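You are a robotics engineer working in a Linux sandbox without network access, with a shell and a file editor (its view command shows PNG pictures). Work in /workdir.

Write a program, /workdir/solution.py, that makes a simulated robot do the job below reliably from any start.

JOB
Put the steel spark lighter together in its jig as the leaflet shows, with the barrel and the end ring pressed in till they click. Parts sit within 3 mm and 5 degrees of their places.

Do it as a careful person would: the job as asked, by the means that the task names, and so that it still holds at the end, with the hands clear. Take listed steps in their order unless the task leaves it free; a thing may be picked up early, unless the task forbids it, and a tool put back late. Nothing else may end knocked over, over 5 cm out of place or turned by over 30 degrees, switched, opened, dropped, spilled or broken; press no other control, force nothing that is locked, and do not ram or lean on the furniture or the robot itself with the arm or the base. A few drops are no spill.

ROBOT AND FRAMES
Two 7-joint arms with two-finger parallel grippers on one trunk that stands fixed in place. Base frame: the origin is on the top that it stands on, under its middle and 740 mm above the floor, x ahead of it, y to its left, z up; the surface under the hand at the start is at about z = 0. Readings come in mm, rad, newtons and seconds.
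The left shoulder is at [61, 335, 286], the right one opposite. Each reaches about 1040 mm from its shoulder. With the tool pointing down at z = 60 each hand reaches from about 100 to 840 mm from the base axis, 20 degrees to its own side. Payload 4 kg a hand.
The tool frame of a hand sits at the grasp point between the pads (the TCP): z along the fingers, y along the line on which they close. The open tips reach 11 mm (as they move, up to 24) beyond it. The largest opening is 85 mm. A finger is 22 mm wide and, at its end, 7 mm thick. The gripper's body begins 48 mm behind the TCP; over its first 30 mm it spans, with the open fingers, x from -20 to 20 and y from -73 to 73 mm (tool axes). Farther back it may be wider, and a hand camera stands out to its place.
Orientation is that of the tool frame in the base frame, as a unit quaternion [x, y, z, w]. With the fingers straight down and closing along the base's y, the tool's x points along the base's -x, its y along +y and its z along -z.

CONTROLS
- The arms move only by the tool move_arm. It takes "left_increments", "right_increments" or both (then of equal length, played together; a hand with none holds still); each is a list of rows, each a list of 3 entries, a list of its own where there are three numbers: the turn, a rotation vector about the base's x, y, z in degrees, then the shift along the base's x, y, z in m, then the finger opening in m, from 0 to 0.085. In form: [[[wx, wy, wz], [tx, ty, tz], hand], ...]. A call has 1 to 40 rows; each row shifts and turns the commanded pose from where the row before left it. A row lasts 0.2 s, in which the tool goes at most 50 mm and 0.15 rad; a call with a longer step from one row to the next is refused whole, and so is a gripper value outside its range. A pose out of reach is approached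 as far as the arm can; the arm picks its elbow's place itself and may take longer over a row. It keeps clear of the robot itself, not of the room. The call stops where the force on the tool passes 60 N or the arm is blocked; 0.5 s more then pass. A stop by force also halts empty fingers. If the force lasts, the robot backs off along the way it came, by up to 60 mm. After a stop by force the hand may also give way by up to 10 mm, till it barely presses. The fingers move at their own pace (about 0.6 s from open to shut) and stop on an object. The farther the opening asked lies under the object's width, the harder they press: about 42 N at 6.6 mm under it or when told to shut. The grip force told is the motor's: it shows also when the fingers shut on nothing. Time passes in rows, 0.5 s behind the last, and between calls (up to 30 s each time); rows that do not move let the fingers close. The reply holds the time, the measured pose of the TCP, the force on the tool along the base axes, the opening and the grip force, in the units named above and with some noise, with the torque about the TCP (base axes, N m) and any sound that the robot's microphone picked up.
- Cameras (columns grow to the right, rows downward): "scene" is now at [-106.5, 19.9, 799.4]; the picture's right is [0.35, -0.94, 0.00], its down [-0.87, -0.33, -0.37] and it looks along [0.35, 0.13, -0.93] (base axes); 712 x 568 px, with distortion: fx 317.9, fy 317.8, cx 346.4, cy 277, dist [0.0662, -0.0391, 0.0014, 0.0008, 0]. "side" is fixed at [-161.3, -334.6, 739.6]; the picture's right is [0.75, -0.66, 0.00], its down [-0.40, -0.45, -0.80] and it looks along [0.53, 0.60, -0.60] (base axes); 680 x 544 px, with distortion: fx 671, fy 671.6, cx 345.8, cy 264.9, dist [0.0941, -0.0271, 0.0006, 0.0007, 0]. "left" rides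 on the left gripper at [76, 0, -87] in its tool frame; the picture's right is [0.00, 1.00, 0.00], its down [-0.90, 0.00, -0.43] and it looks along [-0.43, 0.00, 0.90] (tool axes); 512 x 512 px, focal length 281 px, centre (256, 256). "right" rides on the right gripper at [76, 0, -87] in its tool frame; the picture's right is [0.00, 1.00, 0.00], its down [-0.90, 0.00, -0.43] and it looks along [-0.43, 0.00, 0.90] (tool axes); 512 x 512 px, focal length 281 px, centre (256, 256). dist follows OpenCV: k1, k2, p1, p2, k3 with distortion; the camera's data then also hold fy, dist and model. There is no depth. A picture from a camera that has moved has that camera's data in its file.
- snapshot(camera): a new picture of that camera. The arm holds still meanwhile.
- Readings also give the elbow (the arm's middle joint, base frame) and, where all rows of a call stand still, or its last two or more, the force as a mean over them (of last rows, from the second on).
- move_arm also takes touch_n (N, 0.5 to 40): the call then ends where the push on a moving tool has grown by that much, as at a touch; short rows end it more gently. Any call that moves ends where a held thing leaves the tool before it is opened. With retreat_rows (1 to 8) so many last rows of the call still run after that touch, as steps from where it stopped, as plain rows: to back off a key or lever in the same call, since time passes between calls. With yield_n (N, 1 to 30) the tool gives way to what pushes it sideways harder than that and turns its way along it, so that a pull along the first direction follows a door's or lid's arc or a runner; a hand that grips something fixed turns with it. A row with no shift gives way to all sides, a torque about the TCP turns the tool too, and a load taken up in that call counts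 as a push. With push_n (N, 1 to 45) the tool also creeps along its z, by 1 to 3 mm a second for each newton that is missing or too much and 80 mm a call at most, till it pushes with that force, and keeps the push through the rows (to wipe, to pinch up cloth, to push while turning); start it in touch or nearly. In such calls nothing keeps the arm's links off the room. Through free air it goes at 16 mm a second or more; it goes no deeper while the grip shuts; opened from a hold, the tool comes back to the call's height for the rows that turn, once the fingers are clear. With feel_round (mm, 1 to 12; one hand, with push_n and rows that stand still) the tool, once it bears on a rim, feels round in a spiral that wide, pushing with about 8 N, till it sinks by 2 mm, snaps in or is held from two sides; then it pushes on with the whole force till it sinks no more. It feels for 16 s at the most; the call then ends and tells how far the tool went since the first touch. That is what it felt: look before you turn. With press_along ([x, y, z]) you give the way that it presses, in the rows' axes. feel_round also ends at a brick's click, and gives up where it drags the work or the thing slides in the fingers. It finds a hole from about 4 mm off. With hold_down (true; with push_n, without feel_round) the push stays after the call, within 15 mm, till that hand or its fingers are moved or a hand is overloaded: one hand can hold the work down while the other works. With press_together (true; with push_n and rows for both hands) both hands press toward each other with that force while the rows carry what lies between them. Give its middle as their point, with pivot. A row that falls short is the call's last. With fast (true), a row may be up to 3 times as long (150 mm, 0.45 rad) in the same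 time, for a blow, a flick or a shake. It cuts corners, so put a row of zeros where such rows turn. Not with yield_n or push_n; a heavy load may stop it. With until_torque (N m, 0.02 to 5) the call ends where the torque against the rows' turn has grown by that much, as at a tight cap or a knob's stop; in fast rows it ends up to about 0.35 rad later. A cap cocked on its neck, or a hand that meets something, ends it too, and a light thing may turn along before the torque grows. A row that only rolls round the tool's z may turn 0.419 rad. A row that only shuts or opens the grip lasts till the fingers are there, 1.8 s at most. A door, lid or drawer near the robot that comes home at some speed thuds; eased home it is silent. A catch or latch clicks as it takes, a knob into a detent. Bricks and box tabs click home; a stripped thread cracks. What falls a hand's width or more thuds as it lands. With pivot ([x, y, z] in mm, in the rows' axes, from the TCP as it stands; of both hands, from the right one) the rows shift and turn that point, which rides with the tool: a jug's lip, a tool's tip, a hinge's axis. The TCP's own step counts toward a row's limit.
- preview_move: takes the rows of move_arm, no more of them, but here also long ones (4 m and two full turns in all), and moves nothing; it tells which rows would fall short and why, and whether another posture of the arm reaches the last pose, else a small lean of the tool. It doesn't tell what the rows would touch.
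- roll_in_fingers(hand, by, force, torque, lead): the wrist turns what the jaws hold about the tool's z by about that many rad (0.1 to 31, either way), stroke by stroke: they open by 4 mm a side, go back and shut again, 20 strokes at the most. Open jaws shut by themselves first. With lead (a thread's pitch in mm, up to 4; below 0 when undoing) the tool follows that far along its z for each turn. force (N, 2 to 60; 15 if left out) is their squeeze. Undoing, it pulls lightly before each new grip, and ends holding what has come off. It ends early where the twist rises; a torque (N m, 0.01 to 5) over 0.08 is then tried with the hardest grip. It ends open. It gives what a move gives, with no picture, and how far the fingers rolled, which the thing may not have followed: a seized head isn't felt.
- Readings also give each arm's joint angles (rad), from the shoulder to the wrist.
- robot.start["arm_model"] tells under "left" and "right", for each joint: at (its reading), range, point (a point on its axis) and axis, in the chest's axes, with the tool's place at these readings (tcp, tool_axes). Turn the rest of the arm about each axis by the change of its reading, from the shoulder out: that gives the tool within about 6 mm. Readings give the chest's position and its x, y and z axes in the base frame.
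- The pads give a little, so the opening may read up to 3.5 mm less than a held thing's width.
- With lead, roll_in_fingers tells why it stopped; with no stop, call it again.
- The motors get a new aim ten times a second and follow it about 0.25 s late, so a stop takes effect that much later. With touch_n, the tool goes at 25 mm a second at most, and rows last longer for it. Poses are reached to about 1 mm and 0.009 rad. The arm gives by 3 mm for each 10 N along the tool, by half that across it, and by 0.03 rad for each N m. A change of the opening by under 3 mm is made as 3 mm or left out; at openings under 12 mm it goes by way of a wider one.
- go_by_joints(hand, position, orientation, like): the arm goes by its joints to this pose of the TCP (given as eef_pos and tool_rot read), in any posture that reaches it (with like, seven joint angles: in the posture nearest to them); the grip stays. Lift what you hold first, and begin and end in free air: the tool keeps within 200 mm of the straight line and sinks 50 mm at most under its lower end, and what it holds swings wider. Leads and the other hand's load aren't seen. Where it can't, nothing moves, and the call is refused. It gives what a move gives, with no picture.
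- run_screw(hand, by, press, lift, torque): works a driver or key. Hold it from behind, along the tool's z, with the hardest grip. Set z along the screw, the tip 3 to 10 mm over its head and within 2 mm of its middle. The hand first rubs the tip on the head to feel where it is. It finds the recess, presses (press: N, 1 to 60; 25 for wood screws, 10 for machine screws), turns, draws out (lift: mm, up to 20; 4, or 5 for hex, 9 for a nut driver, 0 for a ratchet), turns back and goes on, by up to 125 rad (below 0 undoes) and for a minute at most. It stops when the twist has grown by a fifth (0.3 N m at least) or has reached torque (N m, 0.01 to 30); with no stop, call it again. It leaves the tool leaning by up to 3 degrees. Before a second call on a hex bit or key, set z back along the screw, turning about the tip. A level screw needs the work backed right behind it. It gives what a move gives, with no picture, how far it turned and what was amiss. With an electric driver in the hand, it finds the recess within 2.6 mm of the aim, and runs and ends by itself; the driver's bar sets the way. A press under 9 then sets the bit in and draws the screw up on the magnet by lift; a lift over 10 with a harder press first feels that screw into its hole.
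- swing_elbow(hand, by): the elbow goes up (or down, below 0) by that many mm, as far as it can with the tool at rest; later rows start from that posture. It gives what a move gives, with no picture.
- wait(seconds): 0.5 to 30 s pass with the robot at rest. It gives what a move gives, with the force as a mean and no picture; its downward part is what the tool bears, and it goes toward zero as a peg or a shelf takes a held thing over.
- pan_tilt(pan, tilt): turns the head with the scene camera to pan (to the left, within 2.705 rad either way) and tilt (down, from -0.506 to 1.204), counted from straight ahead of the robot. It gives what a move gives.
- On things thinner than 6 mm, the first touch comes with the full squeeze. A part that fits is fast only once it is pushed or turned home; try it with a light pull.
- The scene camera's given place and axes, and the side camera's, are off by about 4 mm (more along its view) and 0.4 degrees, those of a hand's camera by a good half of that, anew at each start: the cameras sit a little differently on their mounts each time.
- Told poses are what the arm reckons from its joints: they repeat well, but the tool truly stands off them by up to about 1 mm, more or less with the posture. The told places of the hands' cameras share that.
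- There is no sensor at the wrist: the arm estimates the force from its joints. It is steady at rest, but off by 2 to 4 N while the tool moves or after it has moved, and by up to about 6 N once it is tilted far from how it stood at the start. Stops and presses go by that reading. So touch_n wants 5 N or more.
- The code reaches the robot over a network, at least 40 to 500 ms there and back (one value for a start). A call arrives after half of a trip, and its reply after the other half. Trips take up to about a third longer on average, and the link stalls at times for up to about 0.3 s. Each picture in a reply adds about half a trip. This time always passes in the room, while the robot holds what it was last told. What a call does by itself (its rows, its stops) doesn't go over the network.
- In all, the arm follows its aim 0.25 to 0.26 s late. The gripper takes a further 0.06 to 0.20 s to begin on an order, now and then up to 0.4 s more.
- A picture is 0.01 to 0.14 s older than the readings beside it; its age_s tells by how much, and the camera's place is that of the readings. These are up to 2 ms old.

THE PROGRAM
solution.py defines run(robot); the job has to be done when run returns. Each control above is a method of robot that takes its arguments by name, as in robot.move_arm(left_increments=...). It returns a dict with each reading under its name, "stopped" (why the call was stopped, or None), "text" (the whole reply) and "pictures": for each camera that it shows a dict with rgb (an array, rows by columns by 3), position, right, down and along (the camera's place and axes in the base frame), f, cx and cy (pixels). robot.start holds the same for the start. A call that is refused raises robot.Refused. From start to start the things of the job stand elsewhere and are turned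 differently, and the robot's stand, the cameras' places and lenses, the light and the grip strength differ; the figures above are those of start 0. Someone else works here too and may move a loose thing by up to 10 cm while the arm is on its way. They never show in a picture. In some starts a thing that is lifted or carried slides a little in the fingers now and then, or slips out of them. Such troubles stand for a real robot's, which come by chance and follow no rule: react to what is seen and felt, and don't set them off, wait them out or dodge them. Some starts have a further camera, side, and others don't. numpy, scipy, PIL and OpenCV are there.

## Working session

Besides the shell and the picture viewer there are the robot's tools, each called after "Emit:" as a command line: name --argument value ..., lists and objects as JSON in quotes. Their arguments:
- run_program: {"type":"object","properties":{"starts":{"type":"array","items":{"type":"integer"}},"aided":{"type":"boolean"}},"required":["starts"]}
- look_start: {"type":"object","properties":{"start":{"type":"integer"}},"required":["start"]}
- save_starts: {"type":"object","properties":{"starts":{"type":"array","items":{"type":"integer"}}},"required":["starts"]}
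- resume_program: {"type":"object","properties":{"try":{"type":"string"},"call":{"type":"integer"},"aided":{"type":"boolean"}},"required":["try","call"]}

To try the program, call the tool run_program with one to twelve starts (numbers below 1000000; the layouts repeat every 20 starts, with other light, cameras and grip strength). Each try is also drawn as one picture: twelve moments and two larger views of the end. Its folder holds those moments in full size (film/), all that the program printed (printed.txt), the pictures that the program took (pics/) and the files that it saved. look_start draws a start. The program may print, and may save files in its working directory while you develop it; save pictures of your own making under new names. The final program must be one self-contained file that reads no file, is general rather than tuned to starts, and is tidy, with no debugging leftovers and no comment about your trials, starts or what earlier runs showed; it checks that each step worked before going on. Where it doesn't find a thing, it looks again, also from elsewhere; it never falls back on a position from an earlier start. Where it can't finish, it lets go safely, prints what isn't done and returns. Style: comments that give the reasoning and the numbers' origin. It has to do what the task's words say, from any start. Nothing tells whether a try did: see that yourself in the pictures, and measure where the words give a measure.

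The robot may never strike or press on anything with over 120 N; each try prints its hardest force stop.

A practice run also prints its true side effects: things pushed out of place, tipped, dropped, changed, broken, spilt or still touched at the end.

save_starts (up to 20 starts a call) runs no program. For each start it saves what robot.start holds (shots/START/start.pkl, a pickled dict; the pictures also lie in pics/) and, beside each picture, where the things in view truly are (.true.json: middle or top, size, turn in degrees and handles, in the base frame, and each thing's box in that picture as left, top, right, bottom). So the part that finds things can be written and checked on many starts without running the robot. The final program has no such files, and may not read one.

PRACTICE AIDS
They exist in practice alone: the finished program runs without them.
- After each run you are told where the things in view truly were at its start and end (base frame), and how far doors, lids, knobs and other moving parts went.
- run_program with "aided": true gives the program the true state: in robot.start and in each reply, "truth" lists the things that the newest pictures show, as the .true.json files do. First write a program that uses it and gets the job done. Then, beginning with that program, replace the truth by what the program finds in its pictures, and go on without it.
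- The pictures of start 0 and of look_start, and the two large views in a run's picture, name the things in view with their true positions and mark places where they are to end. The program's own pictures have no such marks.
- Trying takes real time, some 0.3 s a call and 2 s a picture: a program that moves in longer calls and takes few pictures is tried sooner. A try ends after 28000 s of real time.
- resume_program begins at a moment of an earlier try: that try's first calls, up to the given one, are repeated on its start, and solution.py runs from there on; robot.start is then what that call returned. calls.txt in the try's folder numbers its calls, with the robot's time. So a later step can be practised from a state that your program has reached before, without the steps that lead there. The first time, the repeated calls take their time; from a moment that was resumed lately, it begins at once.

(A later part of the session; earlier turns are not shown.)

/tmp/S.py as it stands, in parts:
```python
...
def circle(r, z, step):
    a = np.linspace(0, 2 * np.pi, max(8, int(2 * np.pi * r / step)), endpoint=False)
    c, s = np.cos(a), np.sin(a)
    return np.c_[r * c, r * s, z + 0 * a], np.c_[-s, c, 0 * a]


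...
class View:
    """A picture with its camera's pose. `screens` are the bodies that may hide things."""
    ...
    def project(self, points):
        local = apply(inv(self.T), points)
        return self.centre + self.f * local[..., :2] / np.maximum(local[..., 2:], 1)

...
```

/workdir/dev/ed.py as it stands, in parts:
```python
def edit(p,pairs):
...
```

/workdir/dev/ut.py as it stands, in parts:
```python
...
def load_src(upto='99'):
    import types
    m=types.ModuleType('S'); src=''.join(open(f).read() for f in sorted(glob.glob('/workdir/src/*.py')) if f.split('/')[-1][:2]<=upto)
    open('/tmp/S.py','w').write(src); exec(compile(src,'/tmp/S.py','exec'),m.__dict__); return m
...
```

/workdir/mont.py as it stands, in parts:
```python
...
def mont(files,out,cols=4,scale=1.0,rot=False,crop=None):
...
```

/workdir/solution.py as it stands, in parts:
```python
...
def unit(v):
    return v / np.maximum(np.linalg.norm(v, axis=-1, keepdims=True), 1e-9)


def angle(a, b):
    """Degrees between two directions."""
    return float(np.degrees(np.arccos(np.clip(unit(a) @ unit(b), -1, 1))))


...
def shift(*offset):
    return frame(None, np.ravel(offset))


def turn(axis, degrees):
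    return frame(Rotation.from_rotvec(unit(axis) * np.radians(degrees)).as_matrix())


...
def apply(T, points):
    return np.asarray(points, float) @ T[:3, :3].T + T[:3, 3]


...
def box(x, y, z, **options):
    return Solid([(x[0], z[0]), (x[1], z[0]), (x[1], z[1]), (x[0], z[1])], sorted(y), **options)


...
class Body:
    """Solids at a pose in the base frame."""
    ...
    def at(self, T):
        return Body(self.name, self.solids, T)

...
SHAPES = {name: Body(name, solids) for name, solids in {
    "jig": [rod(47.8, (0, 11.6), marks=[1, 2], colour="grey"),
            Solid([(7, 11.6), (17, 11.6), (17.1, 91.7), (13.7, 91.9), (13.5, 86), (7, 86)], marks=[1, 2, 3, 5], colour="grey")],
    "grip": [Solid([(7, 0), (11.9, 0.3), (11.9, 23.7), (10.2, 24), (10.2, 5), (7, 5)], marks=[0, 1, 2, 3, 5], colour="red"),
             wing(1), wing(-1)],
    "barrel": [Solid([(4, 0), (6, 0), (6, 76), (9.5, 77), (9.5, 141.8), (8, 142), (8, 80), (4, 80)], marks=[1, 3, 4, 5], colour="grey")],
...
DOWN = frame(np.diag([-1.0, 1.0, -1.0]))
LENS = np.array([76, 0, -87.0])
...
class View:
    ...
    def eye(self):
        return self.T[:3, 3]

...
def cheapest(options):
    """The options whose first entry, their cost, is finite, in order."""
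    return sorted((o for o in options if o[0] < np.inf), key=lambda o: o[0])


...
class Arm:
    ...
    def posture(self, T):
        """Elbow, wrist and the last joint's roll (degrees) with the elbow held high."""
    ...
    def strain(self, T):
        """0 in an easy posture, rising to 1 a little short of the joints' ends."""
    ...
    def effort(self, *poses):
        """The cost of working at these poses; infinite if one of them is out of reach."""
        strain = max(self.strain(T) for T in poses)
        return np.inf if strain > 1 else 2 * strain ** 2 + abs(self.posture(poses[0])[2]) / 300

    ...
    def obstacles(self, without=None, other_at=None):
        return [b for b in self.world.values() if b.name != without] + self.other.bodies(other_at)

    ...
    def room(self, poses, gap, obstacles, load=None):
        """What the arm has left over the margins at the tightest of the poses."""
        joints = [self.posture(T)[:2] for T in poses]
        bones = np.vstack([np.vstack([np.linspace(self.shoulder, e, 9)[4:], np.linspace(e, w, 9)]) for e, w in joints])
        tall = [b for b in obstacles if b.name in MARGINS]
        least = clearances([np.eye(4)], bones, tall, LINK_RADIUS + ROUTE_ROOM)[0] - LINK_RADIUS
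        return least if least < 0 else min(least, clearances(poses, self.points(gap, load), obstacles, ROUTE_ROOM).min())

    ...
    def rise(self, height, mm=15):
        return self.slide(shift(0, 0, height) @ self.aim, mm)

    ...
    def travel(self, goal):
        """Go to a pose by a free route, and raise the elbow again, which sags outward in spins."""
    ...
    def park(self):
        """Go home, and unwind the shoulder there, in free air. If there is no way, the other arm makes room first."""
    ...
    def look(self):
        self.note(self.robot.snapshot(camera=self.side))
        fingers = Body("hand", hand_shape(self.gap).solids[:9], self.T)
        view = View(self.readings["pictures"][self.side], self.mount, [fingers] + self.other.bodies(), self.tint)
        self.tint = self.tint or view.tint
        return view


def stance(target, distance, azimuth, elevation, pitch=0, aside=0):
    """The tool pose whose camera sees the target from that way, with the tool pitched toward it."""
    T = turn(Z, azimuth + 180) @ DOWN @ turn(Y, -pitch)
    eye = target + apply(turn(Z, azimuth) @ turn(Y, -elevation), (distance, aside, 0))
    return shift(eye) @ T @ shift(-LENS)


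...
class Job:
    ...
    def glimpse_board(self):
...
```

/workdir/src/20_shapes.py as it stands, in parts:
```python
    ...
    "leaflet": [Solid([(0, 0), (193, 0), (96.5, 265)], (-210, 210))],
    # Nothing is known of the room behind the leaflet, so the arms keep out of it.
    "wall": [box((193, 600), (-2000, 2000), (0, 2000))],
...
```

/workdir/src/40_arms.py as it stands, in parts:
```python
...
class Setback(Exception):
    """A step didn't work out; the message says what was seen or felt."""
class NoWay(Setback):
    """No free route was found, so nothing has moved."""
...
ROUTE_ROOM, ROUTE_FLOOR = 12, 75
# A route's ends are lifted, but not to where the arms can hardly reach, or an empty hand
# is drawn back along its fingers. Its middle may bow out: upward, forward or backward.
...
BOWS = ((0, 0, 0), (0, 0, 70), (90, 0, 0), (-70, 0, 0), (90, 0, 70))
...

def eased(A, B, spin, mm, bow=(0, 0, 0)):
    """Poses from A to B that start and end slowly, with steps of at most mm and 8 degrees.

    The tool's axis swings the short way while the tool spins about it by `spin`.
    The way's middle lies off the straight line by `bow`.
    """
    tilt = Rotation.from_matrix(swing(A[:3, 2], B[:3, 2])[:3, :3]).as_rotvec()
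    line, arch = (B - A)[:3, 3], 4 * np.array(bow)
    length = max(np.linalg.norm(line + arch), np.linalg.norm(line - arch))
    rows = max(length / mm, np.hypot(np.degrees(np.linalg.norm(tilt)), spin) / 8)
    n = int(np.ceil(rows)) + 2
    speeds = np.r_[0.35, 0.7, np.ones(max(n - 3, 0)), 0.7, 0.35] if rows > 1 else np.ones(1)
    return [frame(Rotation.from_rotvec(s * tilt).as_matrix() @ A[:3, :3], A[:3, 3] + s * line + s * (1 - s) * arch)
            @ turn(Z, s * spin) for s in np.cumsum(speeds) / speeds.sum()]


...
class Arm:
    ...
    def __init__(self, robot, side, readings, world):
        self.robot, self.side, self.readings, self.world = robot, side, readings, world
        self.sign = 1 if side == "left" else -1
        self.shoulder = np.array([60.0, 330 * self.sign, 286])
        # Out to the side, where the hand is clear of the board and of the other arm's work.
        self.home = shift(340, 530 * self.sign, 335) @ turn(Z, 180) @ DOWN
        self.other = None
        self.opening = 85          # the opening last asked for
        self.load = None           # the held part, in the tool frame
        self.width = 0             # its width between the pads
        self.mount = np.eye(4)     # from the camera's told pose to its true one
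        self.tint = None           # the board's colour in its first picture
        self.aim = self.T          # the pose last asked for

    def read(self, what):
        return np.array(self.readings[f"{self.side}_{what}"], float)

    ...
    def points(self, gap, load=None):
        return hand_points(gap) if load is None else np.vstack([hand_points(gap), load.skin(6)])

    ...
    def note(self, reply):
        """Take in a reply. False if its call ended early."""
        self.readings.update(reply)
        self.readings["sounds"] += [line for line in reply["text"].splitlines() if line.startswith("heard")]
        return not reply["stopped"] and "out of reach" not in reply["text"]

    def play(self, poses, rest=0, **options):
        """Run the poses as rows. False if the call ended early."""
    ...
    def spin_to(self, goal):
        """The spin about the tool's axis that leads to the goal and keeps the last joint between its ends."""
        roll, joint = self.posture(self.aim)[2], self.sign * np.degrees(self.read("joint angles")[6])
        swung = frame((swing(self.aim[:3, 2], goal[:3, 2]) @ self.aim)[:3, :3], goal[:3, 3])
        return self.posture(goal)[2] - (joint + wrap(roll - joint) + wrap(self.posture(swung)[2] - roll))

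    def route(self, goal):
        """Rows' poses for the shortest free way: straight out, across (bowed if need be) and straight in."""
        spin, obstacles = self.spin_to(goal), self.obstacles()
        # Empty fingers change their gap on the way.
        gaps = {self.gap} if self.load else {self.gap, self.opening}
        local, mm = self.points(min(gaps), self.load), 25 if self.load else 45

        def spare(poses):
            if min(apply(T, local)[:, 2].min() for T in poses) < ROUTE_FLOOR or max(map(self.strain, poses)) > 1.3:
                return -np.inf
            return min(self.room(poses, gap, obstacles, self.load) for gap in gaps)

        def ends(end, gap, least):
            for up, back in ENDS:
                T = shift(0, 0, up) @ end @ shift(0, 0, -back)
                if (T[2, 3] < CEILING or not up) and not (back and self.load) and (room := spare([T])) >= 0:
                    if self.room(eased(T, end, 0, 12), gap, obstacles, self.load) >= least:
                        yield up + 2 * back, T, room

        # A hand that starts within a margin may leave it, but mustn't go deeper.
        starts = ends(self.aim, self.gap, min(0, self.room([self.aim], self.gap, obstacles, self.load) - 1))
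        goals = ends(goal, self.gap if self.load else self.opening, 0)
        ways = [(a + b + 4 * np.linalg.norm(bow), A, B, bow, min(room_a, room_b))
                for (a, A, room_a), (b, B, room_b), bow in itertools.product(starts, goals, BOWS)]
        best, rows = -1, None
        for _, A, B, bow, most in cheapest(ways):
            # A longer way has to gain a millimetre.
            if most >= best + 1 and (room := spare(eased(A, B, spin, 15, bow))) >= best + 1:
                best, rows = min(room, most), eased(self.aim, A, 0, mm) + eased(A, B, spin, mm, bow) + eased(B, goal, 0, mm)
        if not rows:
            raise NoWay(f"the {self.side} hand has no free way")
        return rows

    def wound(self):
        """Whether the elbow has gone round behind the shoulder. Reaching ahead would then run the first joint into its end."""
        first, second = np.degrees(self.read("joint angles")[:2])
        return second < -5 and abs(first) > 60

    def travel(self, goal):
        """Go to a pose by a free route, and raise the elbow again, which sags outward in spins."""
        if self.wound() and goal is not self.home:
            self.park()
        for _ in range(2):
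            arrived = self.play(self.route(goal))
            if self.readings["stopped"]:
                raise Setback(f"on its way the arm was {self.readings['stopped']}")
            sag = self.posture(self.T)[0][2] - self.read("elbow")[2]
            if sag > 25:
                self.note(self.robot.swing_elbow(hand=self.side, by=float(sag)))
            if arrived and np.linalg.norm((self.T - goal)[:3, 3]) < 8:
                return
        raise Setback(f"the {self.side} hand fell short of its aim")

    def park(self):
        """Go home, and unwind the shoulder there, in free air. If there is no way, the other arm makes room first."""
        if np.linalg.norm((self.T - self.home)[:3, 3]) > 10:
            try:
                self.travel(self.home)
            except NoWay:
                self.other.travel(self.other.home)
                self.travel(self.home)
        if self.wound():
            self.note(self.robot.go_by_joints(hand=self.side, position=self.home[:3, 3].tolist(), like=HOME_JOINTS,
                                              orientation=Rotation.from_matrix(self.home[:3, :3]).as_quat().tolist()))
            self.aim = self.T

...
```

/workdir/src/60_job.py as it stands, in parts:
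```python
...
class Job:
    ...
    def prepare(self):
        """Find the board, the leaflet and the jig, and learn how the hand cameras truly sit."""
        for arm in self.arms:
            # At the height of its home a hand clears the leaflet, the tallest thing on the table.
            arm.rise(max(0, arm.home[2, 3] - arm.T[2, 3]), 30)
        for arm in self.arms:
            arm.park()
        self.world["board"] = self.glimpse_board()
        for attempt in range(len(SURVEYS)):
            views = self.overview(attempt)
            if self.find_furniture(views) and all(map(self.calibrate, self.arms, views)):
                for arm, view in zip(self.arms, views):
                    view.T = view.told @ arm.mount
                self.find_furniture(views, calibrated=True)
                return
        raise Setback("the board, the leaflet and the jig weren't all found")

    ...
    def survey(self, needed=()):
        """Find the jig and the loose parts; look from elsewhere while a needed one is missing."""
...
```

View /workdir/a.png

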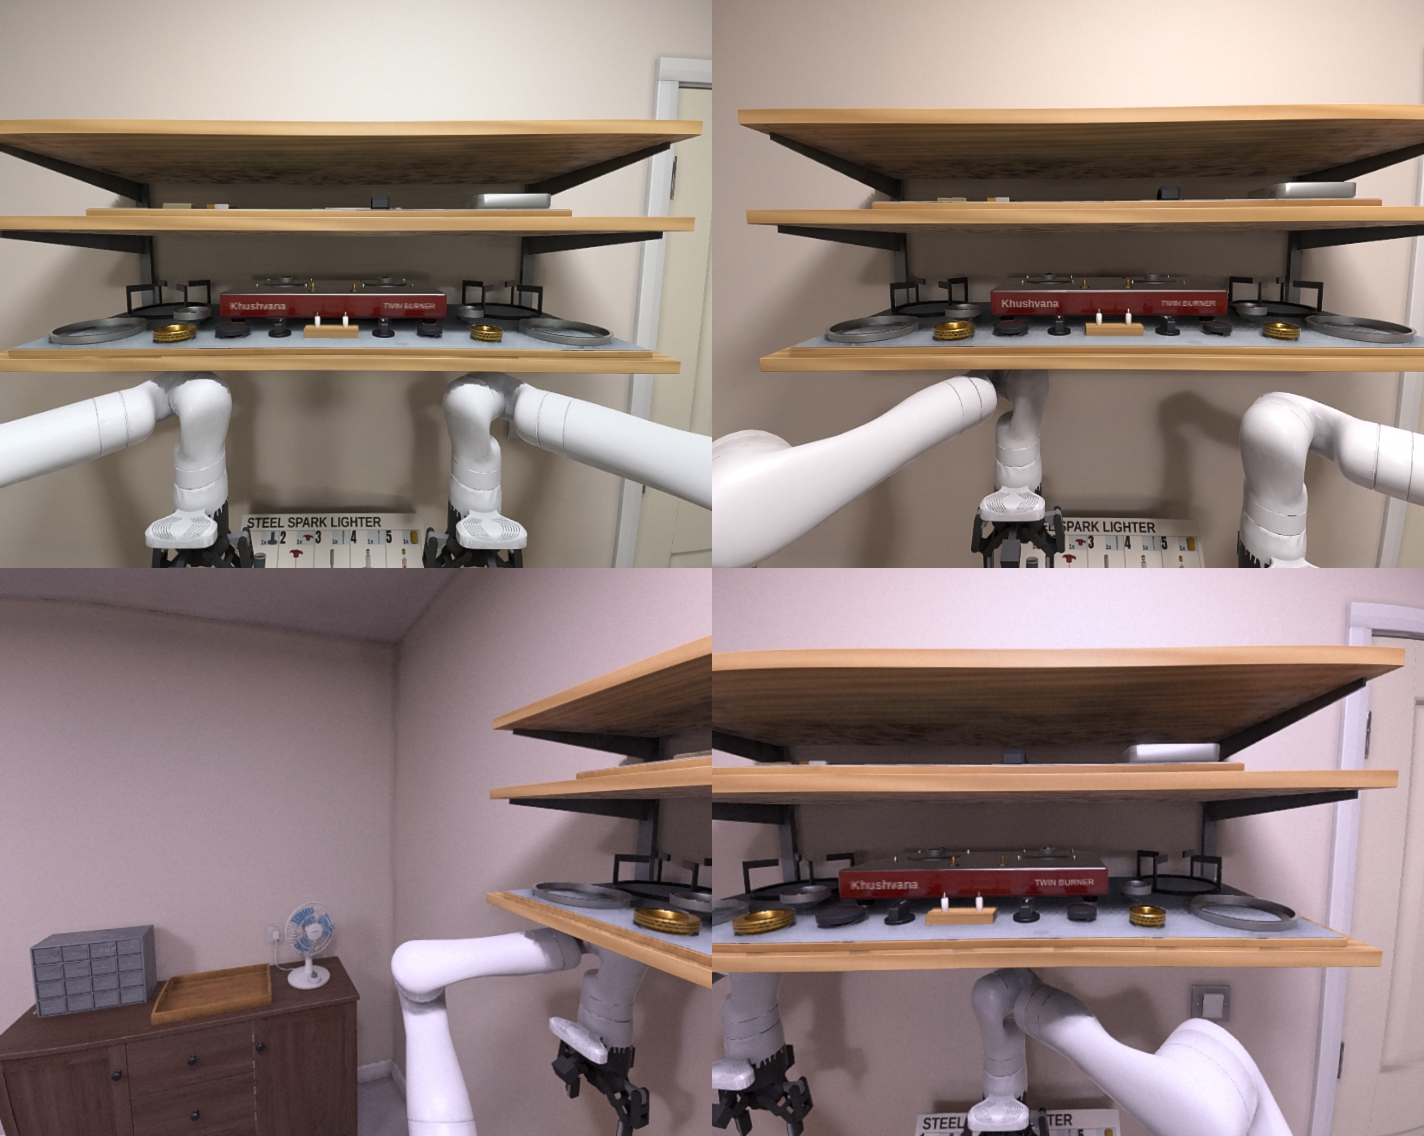

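```bash
cd /workdir && cat > t22.py <<'E'
import json,cv2,numpy as np
np.set_printoptions(precision=1,suppress=True)
def ray(s,k,px,board):
    d=json.load(open(f'runs/020_start{s}/pics/00{k}_scene.json'))
    K=np.array([[d['f'],0,d['cx']],[0,d['fy'],d['cy']],[0,0,1]]); u=cv2.undistortPoints(np.array([[px]],float),K,np.array(d['dist']))[0,0]
    r=u[0]*np.array(d['right'])+u[1]*np.array(d['down'])+np.array(d['along']); return np.array(d['position'])-[*board,0],r/np.linalg.norm(r)
def tri(R):
    A=sum(np.eye(3)-np.outer(r,r) for o,r in R); b=sum((np.eye(3)-np.outer(r,r))@o for o,r in R); p=np.linalg.solve(A,b); return p,[round(np.linalg.norm(np.cross(p-o,r)),1) for o,r in R]
print('right bottom',tri([ray(81,4,(679,374),(355,20)),ray(87,4,(669,398),(255,120))]))
print('left bottom',tri([ray(90,4,(48,371),(355,-80)),ray(87,2,(488,334),(255,120))]))
for z in (705,715,725):
  for a in ((81,4,(679,374),(355,20)),(87,4,(669,398),(255,120)),(90,4,(48,371),(355,-80)),(87,2,(488,334),(255,120))):
    o,r=ray(*a); print(z,o+r*(z-o[2])/r[2])
E
python t22.py
cat src/*.py > solution.py; cat >> solution.py <<'E'

def run(robot):
    J=Job(robot)
    for arm in J.arms: arm.rise(max(0, 300 - arm.T[2, 3]), 30)
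    for arm in J.arms:
        arm.home=shift(0,0,-30)@arm.home
        arm.park()
    a=J.arms[0]
    for az in (180,215,150):
        a.travel(stance(np.array([600.,330,560]),330,az,-20,75)); a.look()
    a.park()
    a=J.arms[1]
    for az in (180,145,210):
        a.travel(stance(np.array([600.,-330,560]),330,az,-20,75)); a.look()
E
export OMP_NUM_THREADS=1; python - <<'E'
from dev.ut import *
S=load_src()
class Rb: pass
r=Rb(); r.start=pickle.load(open('shots/1/start.pkl','rb')); J=S.Job(r); a=J.arms[0]
for p in (60,70,80,90):
 for d in (300,200,120):
  for z in (300,400,500):
    T=S.stance(np.array([600.,330,z]),d,180,0,p); e,w,ro=a.posture(T); print(p,d,z,T[:3,3],'look',T[:3,:3]@[-.43,0,.9],'strain %.1f'%a.strain(T),e,w)
E
```

```text
right bottom (array([  83. , -528.5,  694.2]), [np.float64(5.4), np.float64(5.4)])
left bottom (array([ 29.4, 478.1, 721.3]), [np.float64(0.4), np.float64(0.4)])
705 [  55.  -493.3  705. ]
705 [  60.3 -512.6  705. ]
705 [ 71.5 515.3 705. ]
705 [ 71.  528.4 705. ]
715 [  29.3 -467.8  715. ]
715 [  39.7 -491.5  715. ]
715 [ 44.9 491.9 715. ]
715 [ 46.1 498.3 715. ]
725 [   3.7 -442.3  725. ]
725 [  19.2 -470.3  725. ]
725 [ 18.3 468.5 725. ]
725 [ 21.3 468.2 725. ]
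60 300 300 [413.34 330.   322.32] look [ 0.99 -0.   -0.08] strain 2.8 [-97.18 330.   676.56] [145.31 330.   477.07]
60 300 400 [413.34 330.   422.32] look [ 0.99 -0.   -0.08] strain 1.4 [-161.46  330.    644.04] [145.31 330.   577.07]
60 300 500 [413.34 330.   522.32] look [ 0.99 -0.   -0.08] strain 1.1 [-166.59  330.    640.82] [145.31 330.   677.07]
60 200 300 [513.34 330.   322.32] look [ 0.99 -0.   -0.08] strain 2.8 [ 30.35 330.   705.95] [245.31 330.   477.07]
60 200 400 [513.34 330.   422.32] look [ 0.99 -0.   -0.08] strain 1.8 [-46.37 330.   693.34] [245.31 330.   577.07]
60 200 500 [513.34 330.   522.32] look [ 0.99 -0.   -0.08] strain 1.1 [-68.54 330.   686.9 ] [245.31 330.   677.07]
60 120 300 [593.34 330.   322.32] look [ 0.99 -0.   -0.08] strain 2.8 [108.5 330.  704.2] [325.31 330.   477.07]
60 120 400 [593.34 330.   422.32] look [ 0.99 -0.   -0.08] strain 2.0 [ 39.22 330.   706.49] [325.31 330.   577.07]
60 120 500 [593.34 330.   522.32] look [ 0.99 -0.   -0.08] strain 1.1 [ 12.49 330.   704.31] [325.31 330.   677.07]
70 300 300 [407.75 330.   341.66] look [ 0.99 -0.    0.1 ] strain 3.2 [-98.41 330.   676.06] [116.91 330.   447.52]
70 300 400 [407.75 330.   441.66] look [ 0.99 -0.    0.1 ] strain 2.0 [-186.85  330.    627.04] [116.91 330.   547.52]
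70 300 500 [407.75 330.   541.66] look [ 0.99 -0.    0.1 ] strain 1.1 [-195.91  330.    620.3 ] [116.91 330.   647.52]
70 200 300 [507.75 330.   341.66] look [ 0.99 -0.    0.1 ] strain 2.8 [ 39.35 330.   706.49] [216.91 330.   447.52]
70 200 400 [507.75 330.   441.66] look [ 0.99 -0.    0.1 ] strain 2.8 [-63.7  330.   688.42] [216.91 330.   547.52]
70 200 500 [507.75 330.   541.66] look [ 0.99 -0.    0.1 ] strain 1.5 [-95.69 330.   677.16] [216.91 330.   647.52]
70 120 300 [587.75 330.   341.66] look [ 0.99 -0.    0.1 ] strain 2.8 [114.93 330.   703.4 ] [296.91 330.   447.52]
70 120 400 [587.75 330.   441.66] look [ 0.99 -0.    0.1 ] strain 2.8 [ 25.6  330.   705.59] [296.91 330.   547.52]
70 120 500 [587.75 330.   541.66] look [ 0.99 -0.    0.1 ] strain 1.7 [-12.55 330.   700.7 ] [296.91 330.   647.52]
80 300 300 [398.88 330.   359.74] look [ 0.96 -0.    0.27] strain 4.0 [-50.41 330.   692.26] [ 94.08 330.   413.48]
80 300 400 [398.88 330.   459.74] look [ 0.96 -0.    0.27] strain 2.8 [-203.2   330.    614.58] [ 94.08 330.   513.48]
80 300 500 [398.88 330.   559.74] look [ 0.96 -0.    0.27] strain 1.6 [-219.66  330.    600.69] [ 94.08 330.   613.48]
80 200 300 [498.88 330.   359.74] look [ 0.96 -0.    0.27] strain 2.9 [ 81.14 330.   706.47] [194.08 330.   413.48]
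80 200 400 [498.88 330.   459.74] look [ 0.96 -0.    0.27] strain 2.8 [-67.46 330.   687.24] [194.08 330.   513.48]
80 200 500 [498.88 330.   559.74] look [ 0.96 -0.    0.27] strain 2.8 [-114.99  330.    668.91] [194.08 330.   613.48]
80 120 300 [578.88 330.   359.74] look [ 0.96 -0.    0.27] strain 2.8 [142.88 330.   698.76] [274.08 330.   413.48]
80 120 400 [578.88 330.   459.74] look [ 0.96 -0.    0.27] strain 2.8 [ 25.71 330.   705.6 ] [274.08 330.   513.48]
80 120 500 [578.88 330.   559.74] look [ 0.96 -0.    0.27] strain 2.8 [-28.44 330.   697.6 ] [274.08 330.   613.48]
90 300 300 [387. 330. 376.] look [ 0.9  -0.    0.43] strain 4.8 [140.36 330.   699.26] [ 77.5 330.  376. ]
90 300 400 [387. 330. 476.] look [ 0.9  -0.    0.43] strain 2.8 [-204.95  330.    613.17] [ 77.5 330.  476. ]
90 300 500 [387. 330. 576.] look [ 0.9  -0.    0.43] strain 2.8 [-236.37  330.    585.01] [ 77.5 330.  576. ]
90 200 300 [487. 330. 376.] look [ 0.9  -0.    0.43] strain 3.6 [178.43 330.   690.  ] [177.5 330.  376. ]
90 200 400 [487. 330. 476.] look [ 0.9  -0.    0.43] strain 2.8 [-50.06 330.   692.36] [177.5 330.  476. ]
90 200 500 [487. 330. 576.] look [ 0.9  -0.    0.43] strain 2.8 [-123.68  330.    664.82] [177.5 330.  576. ]
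90 120 300 [567. 330. 376.] look [ 0.9  -0.    0.43] strain 2.8 [196.94 330.   684.11] [257.5 330.  376. ]
90 120 400 [567. 330. 476.] look [ 0.9  -0.    0.43] strain 2.8 [ 44.51 330.   706.71] [257.5 330.  476. ]
90 120 500 [567. 330. 576.] look [ 0.9  -0.    0.43] strain 2.8 [-32.36 330.   696.74] [257.5 330.  576. ]
```

```bash
cd /workdir && export OMP_NUM_THREADS=1; cat src/*.py > solution.py; cat >> solution.py <<'E'

def run(robot):
    J=Job(robot)
    for arm in J.arms: arm.park()
    J.world['board']=J.glimpse_board(); b=J.world['board'].foot
    J.world['leaflet']=SHAPES['leaflet'].at(shift(b+(165,0,0)))
    J.world['shelf']=Body('wall',[box((10,900),(-2000,2000),(700,2000))],shift(b))
    J.world['stuff']=Body('wall',[box((-150,150),(-300,300),(0,180))],shift(b))
    for a in J.arms:
        for ty in (450,-450):
            target=b+(200,ty*a.sign,700); opts=[]
            for x,y,z,az,p in itertools.product(range(250,451,50),range(-100,451,50),(260,300,340),range(0,360,20),(50,60,70,80)):
                T=shift(x,y*a.sign,z)@turn(Z,az)@DOWN@turn(Y,-p)
                off=angle(T[:3,:3]@[-.43,0,.9],target-apply(T,LENS))
                if off<42: opts.append((a.effort(T)+off/20,T))
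            for c,T in cheapest(opts)[:200]:
                if a.room([T],85,a.obstacles())>=11:
                    try:
                        a.travel(T); a.look(); print(a.side,ty,c,T[:3,3]); break
                    except NoWay: pass
        a.park()
E
```

```text
(no output)
```

Emit:
run_program --starts '[81]' --aided true

```text
start 81: the program ran to its end; ended at 78 s after 19 calls; force stops 0; side effects: none; picture: runs/021_start81/film.png
truly, at the start (base frame, mm): finger grip middle [208.0, 187.0, 12.0], turned 90.0 degrees; long electrode middle [418.0, 178.0, 54.0], turned -90.0 degrees; piezo crystal middle [486.0, 68.0, 9.0], turned -84.0 degrees; striker slug middle [374.0, -244.0, 18.0], turned 158.0 degrees; push plunger middle [380.0, -54.0, 37.0], turned 80.0 degrees; steel barrel middle [417.0, 118.0, 82.0], turned -90.0 degrees; end ring middle [290.0, -167.0, 17.0], turned 58.0 degrees; upright jig middle [365.0, 20.0, 57.0], turned -90.0 degrees; spark lighter leaflet middle [617.0, 28.0, 133.0], turned -89.0 degrees; spark lighter board middle [355.0, 20.0, 28.0], turned -90.0 degrees
truly, at the end (base frame, mm): finger grip middle [208.0, 187.0, 12.0], turned 90.0 degrees; long electrode middle [418.0, 178.0, 54.0], turned -90.0 degrees; piezo crystal middle [486.0, 68.0, 9.0], turned -84.0 degrees; striker slug middle [374.0, -244.0, 18.0], turned 158.0 degrees; push plunger middle [380.0, -54.0, 37.0], turned 80.0 degrees; steel barrel middle [417.0, 118.0, 82.0], turned -90.0 degrees; end ring middle [290.0, -167.0, 17.0], turned 58.0 degrees
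left 450 1.41200780618123 [300. 200. 340.]
left -450 0.6817712968662284 [250. 400. 300.]
right 450 1.4908779582484544 [ 300. -200.  340.]
right -450 0.6390696427578384 [ 400. -300.  340.]
```

```bash
cd /workdir && export OMP_NUM_THREADS=1; cat > t23.py <<'E'
from dev.ut import *
S=load_src(); ims=[]
for f in sorted(glob.glob('runs/021_start81/pics/*.png'))[4:]:
    if '000_' in f: continue
    p=pic(f); V=S.View(p,tint=(-.5,0)); im=cv2.resize(np.ascontiguousarray(p['rgb'][:,:,::-1]),None,fx=1.4,fy=1.4); im=(255*(im/255)**.6).astype(np.uint8)
    b=np.array([355,20,0])
    for seg in [[(35,-490,722),(35,490,722)],[(35,490,722),(400,490,722)],[(35,-490,722),(400,-490,722)],[(65,445,712),(400,445,680)],[(65,-445,712),(400,-445,680)]]:
        P=np.linspace(*np.array(seg)+b,30); P=P[(P-V.eye)@V.T[:3,2]>50]
        for q in V.project(P): cv2.circle(im,tuple(np.round(q*1.4).astype(int)),1,(0,255,0),-1)
    ims.append(im[::-1,::-1].copy()); print(f,V.eye)
mont(ims,'a.png',2)
E
python t23.py
```

```text
runs/021_start81/pics/008_left.png [223.2 136.3 280. ]
runs/021_start81/pics/014_left.png [199.1 483.  240.4]
runs/021_start81/pics/020_right.png [ 225.4 -136.3  281.7]
runs/021_start81/pics/027_right.png [ 383.3 -396.2  282.1]
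```

View /workdir/a.png

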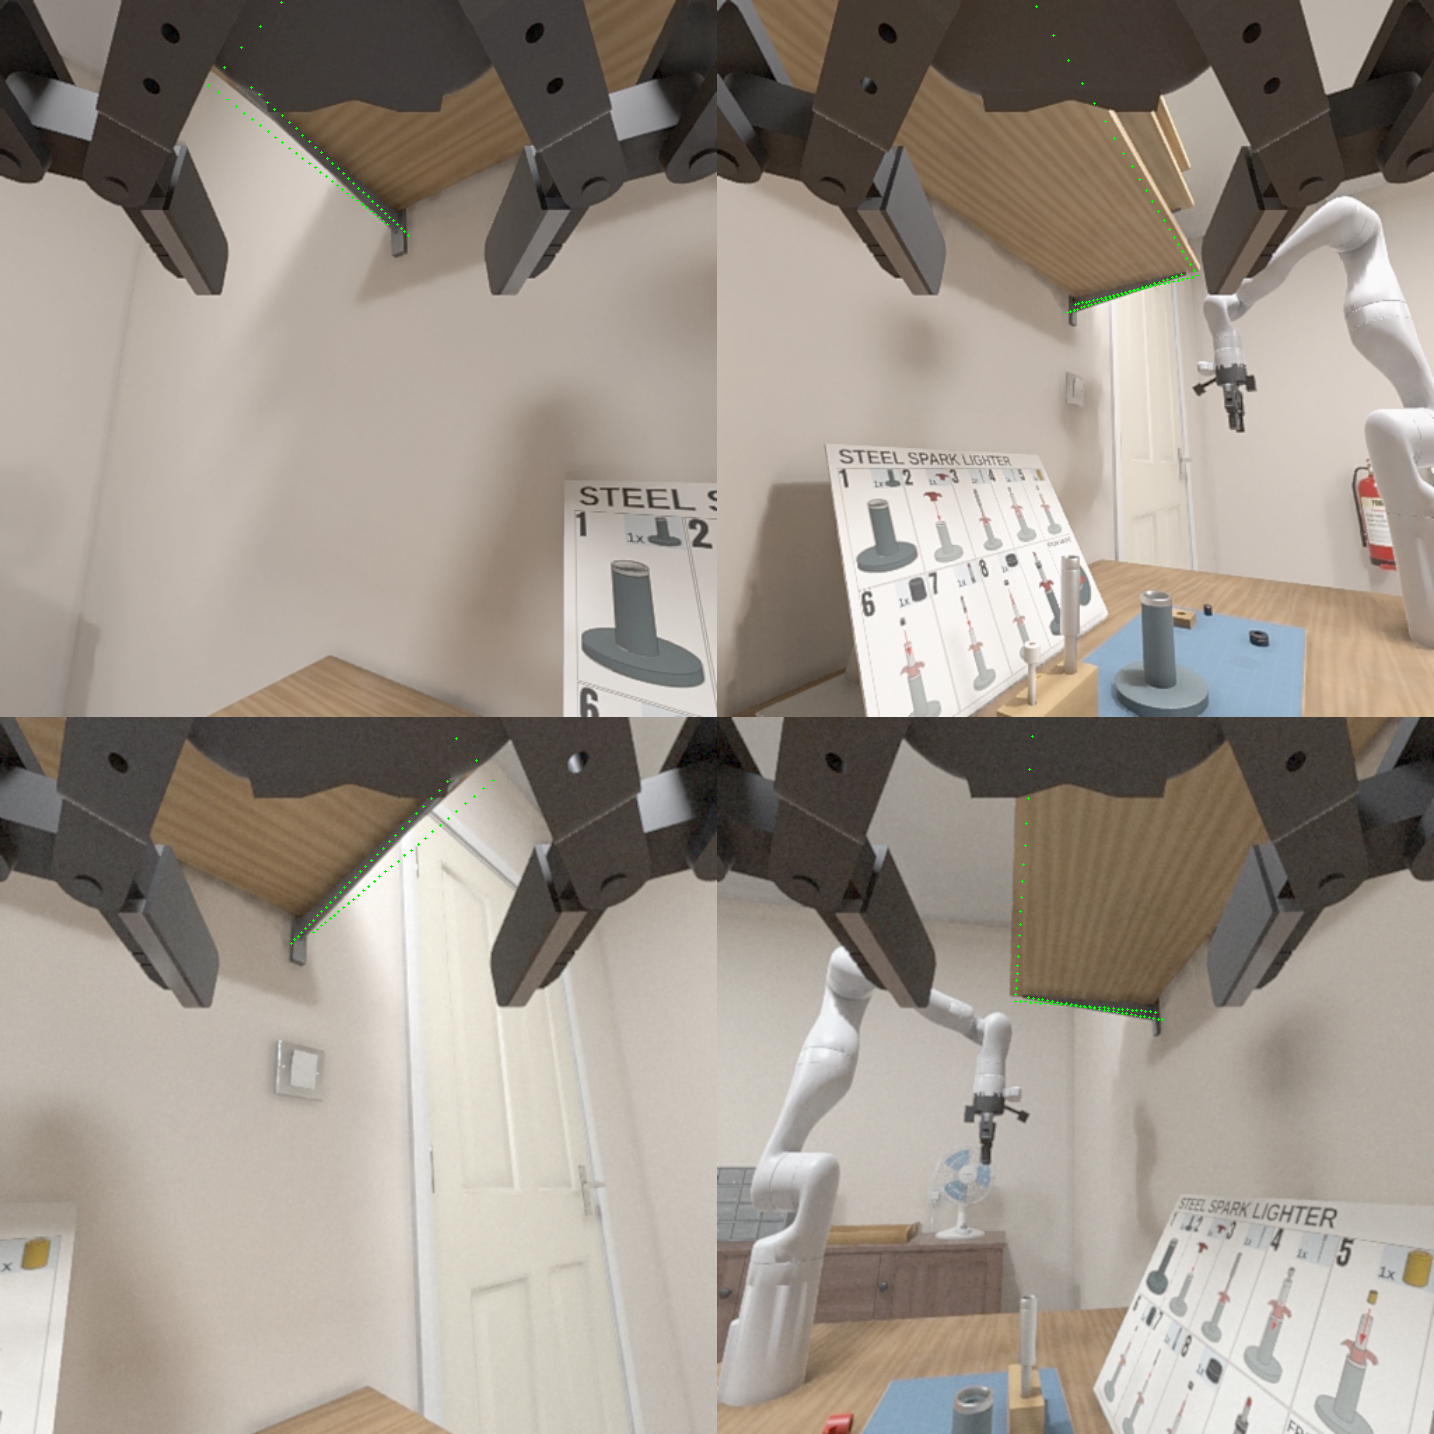

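```bash
cd /workdir && export OMP_NUM_THREADS=1; python - <<'E'
from dev.ed import edit
edit('src/40_arms.py',[
(("# A route's ends are lifted","BOWS = "),'''# A shelf hangs over the table, with brackets down to 710 mm. With the TCP under this
# height the wrist stays below them; the elbow can't reach that high so far ahead.
CEILING = 350
# A route's ends are lifted, or an empty hand is drawn back along its fingers: (up, back).
# Its middle may bow out: upward, away from the robot or toward it.
ENDS = [(up, 0) for up in (0, 20, 45, 75, 110, 150, 200, 260)] + [(0, 80), (0, 150), (60, 150)]
'''),
('''def eased(A, B, spin, mm, bow=(0, 0, 0)):''','''def eased(A, B, spin, mm, bow=(0, 0, 0), stretch=(0, 1)):'''),
('''    The way's middle lies off the straight line by `bow`.
''','''    The way's middle lies off the straight line by `bow`; `stretch` picks a part of the way.
'''),
('''spin) / 8)
''','''spin) / 8) * (stretch[1] - stretch[0])
'''),
('''for s in np.cumsum(speeds) / speeds.sum()]''','''for s in np.interp(np.cumsum(speeds), (0, speeds.sum()), stretch)]'''),
('shift(340, 530 * self.sign, 335)','shift(340, 530 * self.sign, 310)'),
(('    def route(self','    def wound'),'''    def route(self, goal):
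        """The stages of the shortest free way: straight out, across (bowed if need be) and straight in."""
        spin, obstacles = self.spin_to(goal), self.obstacles()
        # Empty fingers change their gap on the way.
        gaps = {self.gap} if self.load else {self.gap, self.opening}
        local, mm = self.points(min(gaps), self.load), 25 if self.load else 45

        def spare(poses):
            if any(T[2, 3] > CEILING or apply(T, local)[:, 2].min() < ROUTE_FLOOR or self.strain(T) > 1.3 for T in poses):
                return -np.inf
            return min(self.room(poses, gap, obstacles, self.load) for gap in gaps)

        def ends(end, gap, least):
            for up, back in ENDS:
                T = shift(0, 0, up) @ end @ shift(0, 0, -back)
                if not (back and self.load) and (room := spare([T])) >= 0:
                    if self.room(eased(T, end, 0, 12), gap, obstacles, self.load) >= least:
                        yield up + 2 * back, T, room

        # A hand that starts within a margin may leave it, but mustn't go deeper.
        starts = ends(self.aim, self.gap, min(0, self.room([self.aim], self.gap, obstacles, self.load) - 1))
        goals = ends(goal, self.gap if self.load else self.opening, 0)
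        ways = [(a + b + 4 * np.linalg.norm(bow), min(room_a, room_b), A, B, bow)
                for (a, A, room_a), (b, B, room_b), bow in itertools.product(starts, goals, BOWS)]
        best, way = -1, None
        for _, most, A, B, bow in cheapest(ways):
            # A longer way has to gain a millimetre.
            if most >= best + 1 and (room := spare(eased(A, B, spin, 15, bow))) >= best + 1:
                best, way = min(room, most), (A, B, bow)
        if not way:
            raise NoWay(f"the {self.side} hand has no free way")
        A, B, bow = way
        # The elbow sinks sideways by about half the tool's turn, so a stage turns by 60 degrees at the most.
        cuts = np.linspace(0, 1, 2 + int(np.hypot(spin, angle(A[:3, 2], B[:3, 2])) / 60))
        stages = [eased(A, B, spin, mm, bow, stretch) for stretch in zip(cuts, cuts[1:])]
        stages[0] = eased(self.aim, A, 0, mm) + stages[0]
        stages[-1] += eased(B, goal, 0, mm)
        return stages

'''),
(('    def travel(self','    def park'),'''    def follow(self, stage):
        """Run a stage of a route, and raise the elbow again. False if the tool fell short."""
        arrived = self.play(stage)
        if self.readings["stopped"]:
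            raise Setback(f"on its way the arm was {self.readings['stopped']}")
        sag = self.posture(self.T)[0][2] - self.read("elbow")[2]
        if sag > 15:
            self.note(self.robot.swing_elbow(hand=self.side, by=float(min(sag, 400))))
        return arrived and np.linalg.norm((self.T - stage[-1])[:3, 3]) < 8

    def travel(self, goal):
        if self.wound() and goal is not self.home:
            self.park()
        if not any(all(map(self.follow, self.route(goal))) for _ in range(2)):
            raise Setback(f"the {self.side} hand fell short of its aim")

'''),
])
edit('src/60_job.py',[
('''            # At the height of its home a hand clears the leaflet, the tallest thing on the table.
            arm.rise(max(0, arm.home[2, 3] - arm.T[2, 3]), 30)''','''            # At the height of its home a hand is over the leaflet, the tallest thing on the table, and under the shelf.
            arm.rise(arm.home[2, 3] - arm.T[2, 3], 30)'''),
])
edit('src/20_shapes.py',[
("# Nothing is known of the room behind the leaflet, so the arms keep out of it.","# The wall is close behind the leaflet."),
])
E
python - <<'E'
import pickle,numpy as np
from scipy.spatial.transform import Rotation as Ro
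s=pickle.load(open('/workdir/shots/1/start.pkl','rb')); m=s['arm_model']['left']
def fk(q,p=None):
    p=np.array(m['tcp'] if p is None else p,float)
    for k in range(6,-1,-1):
        c=np.array(m['point'][k]); p=c+Ro.from_rotvec(np.array(m['axis'][k])*(q[k]-m['at'][k])).apply(p-c)
    return p+[0,0,286]
H=np.radians([4,5,45,97,-4,79,41])
for q in ([74,-16,94,98,17,81,18],[79,-10,107,98,10,79,26],[140,-5,165,97,4,79,36],[105,-41,78,97,41,102,-10]):
    q=np.radians(q); print([ (fk(q+(H-q)*t).round(0).tolist(),round(fk(q+(H-q)*t,m['point'][5])[2])) for t in (0,.25,.5,.75,1)])
E
cat src/*.py > solution.py; cat >> solution.py <<'E'

def run(robot):
    J=Job(robot); J.prepare(); J.survey()
    L=J.world['leaflet']; n=unit(apply(L.T,(-265,0,96.5))-L.foot)
    for y,s in ((-84,.25),(0,.25),(84,.25)):
        target=apply(L.T,(96.5*s,y,265*s)); opts=[]
        for a in J.arms:
          for d in (135,150,170,200):
            for el,p in itertools.product((20,30,40,50),(10,20,30,45)):
              for az in (180,165,195):
                T=stance(target,d,az,el,p); opts.append((a.effort(T)+d/20+el/30+abs(az-180)/30,a,T))
        for c,a,T in cheapest(opts):
            if a.room([T],85,a.obstacles(other_at=a.other.home))>=3:
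                try:
                    a.other.park(); a.travel(T); a.look(); print(a.side,c,T[:3,3]); break
                except NoWay: pass
    import pickle; pickle.dump(L.T,open('L.pkl','wb'))
E
```

```text
[([340.0, 532.0, 336.0], 646), ([332.0, 530.0, 359.0], 668), ([331.0, 527.0, 367.0], 676), ([335.0, 528.0, 359.0], 668), ([341.0, 534.0, 337.0], 647)]
[([341.0, 532.0, 334.0], 644), ([337.0, 531.0, 354.0], 663), ([336.0, 530.0, 360.0], 669), ([338.0, 531.0, 354.0], 663), ([341.0, 534.0, 337.0], 647)]
[([371.0, 473.0, 332.0], 641), ([365.0, 489.0, 350.0], 659), ([358.0, 504.0, 360.0], 668), ([350.0, 519.0, 355.0], 664), ([341.0, 534.0, 337.0], 647)]
[([371.0, 464.0, 320.0], 625), ([329.0, 480.0, 369.0], 678), ([313.0, 480.0, 390.0], 699), ([324.0, 492.0, 379.0], 688), ([341.0, 534.0, 337.0], 647)]
```

Emit:
run_program --starts '[9]' --aided true

```text
start 9: the program ran to its end; ended at 135 s after 55 calls; force stops 0; side effects: none; picture: runs/022_start9/film.png
truly, at the start (base frame, mm): finger grip middle [243.0, 58.0, 23.0], turned -127.0 degrees; long electrode middle [418.0, 128.0, 54.0], turned -90.0 degrees; piezo crystal middle [467.0, 53.0, 20.0], turned 121.0 degrees; striker slug middle [438.0, -101.0, 18.0], turned 96.0 degrees; push plunger middle [455.0, -167.0, 37.0], turned 94.0 degrees; steel barrel middle [417.0, 68.0, 82.0], turned -90.0 degrees; end ring middle [255.0, -130.0, 17.0], turned 176.0 degrees; spark lighter leaflet middle [599.0, -34.0, 133.0], turned -87.0 degrees; upright jig middle [365.0, -30.0, 57.0], turned -90.0 degrees; spark lighter board middle [355.0, -30.0, 28.0], turned -90.0 degrees
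truly, at the end (base frame, mm): finger grip middle [243.0, 58.0, 23.0], turned -127.0 degrees; long electrode middle [418.0, 128.0, 54.0], turned -90.0 degrees; piezo crystal middle [467.0, 53.0, 20.0], turned 121.0 degrees; striker slug middle [438.0, -101.0, 18.0], turned 96.0 degrees; push plunger middle [455.0, -167.0, 37.0], turned 94.0 degrees; steel barrel middle [417.0, 68.0, 82.0], turned -90.0 degrees; end ring middle [255.0, -130.0, 17.0], turned 176.0 degrees; spark lighter leaflet middle [599.0, -34.0, 133.0], turned -87.0 degrees; upright jig middle [365.0, -30.0, 57.0], turned -90.0 degrees; spark lighter board middle [355.0, -30.0, 28.0], turned -90.0 degrees
left 7.7039703183421695 [ 518.66353455 -121.49508149  104.64549589]
left 8.28256213554491 [498.96757955 -37.60703546  61.27011503]
left 9.198273808826526 [507.44644859  42.49050077 133.47313036]
```

```bash
cd /workdir; ls runs | tail -5; ls runs/022_start9/pics; cat mk.sh; wc -l src/*.py
```

```text
020_start81
020_start87
020_start90
021_start81
022_start9
000_left.json
000_left.png
000_right.json
000_right.png
000_scene.json
000_scene.png
000_side.json
000_side.png
015_left.json
015_left.png
018_right.json
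018_right.png
027_left.json
027_left.png
031_left.json
031_left.png
035_left.json
035_left.png
041_right.json
041_right.png
046_right.json
046_right.png
052_right.json
052_right.png
059_left.json
059_left.png
061_right.json
061_right.png
069_left.json
069_left.png
072_left.json
072_left.png
074_left.json
074_left.png
#!/bin/sh
# mk.sh [verbosity] [extra hooks]: dev build
V=${1:-1}; [ $# -gt 0 ] && shift
cat src/*.py dev/rec.py dev/hooks.py "$@" | sed "s/^VERB = 1/VERB = $V/" > solution.py && python -m py_compile solution.py
  216 src/10_geometry.py
   68 src/20_shapes.py
  221 src/30_fit.py
  180 src/35_find.py
  284 src/40_arms.py
  212 src/50_grasp.py
  574 src/60_job.py
 1755 total
```

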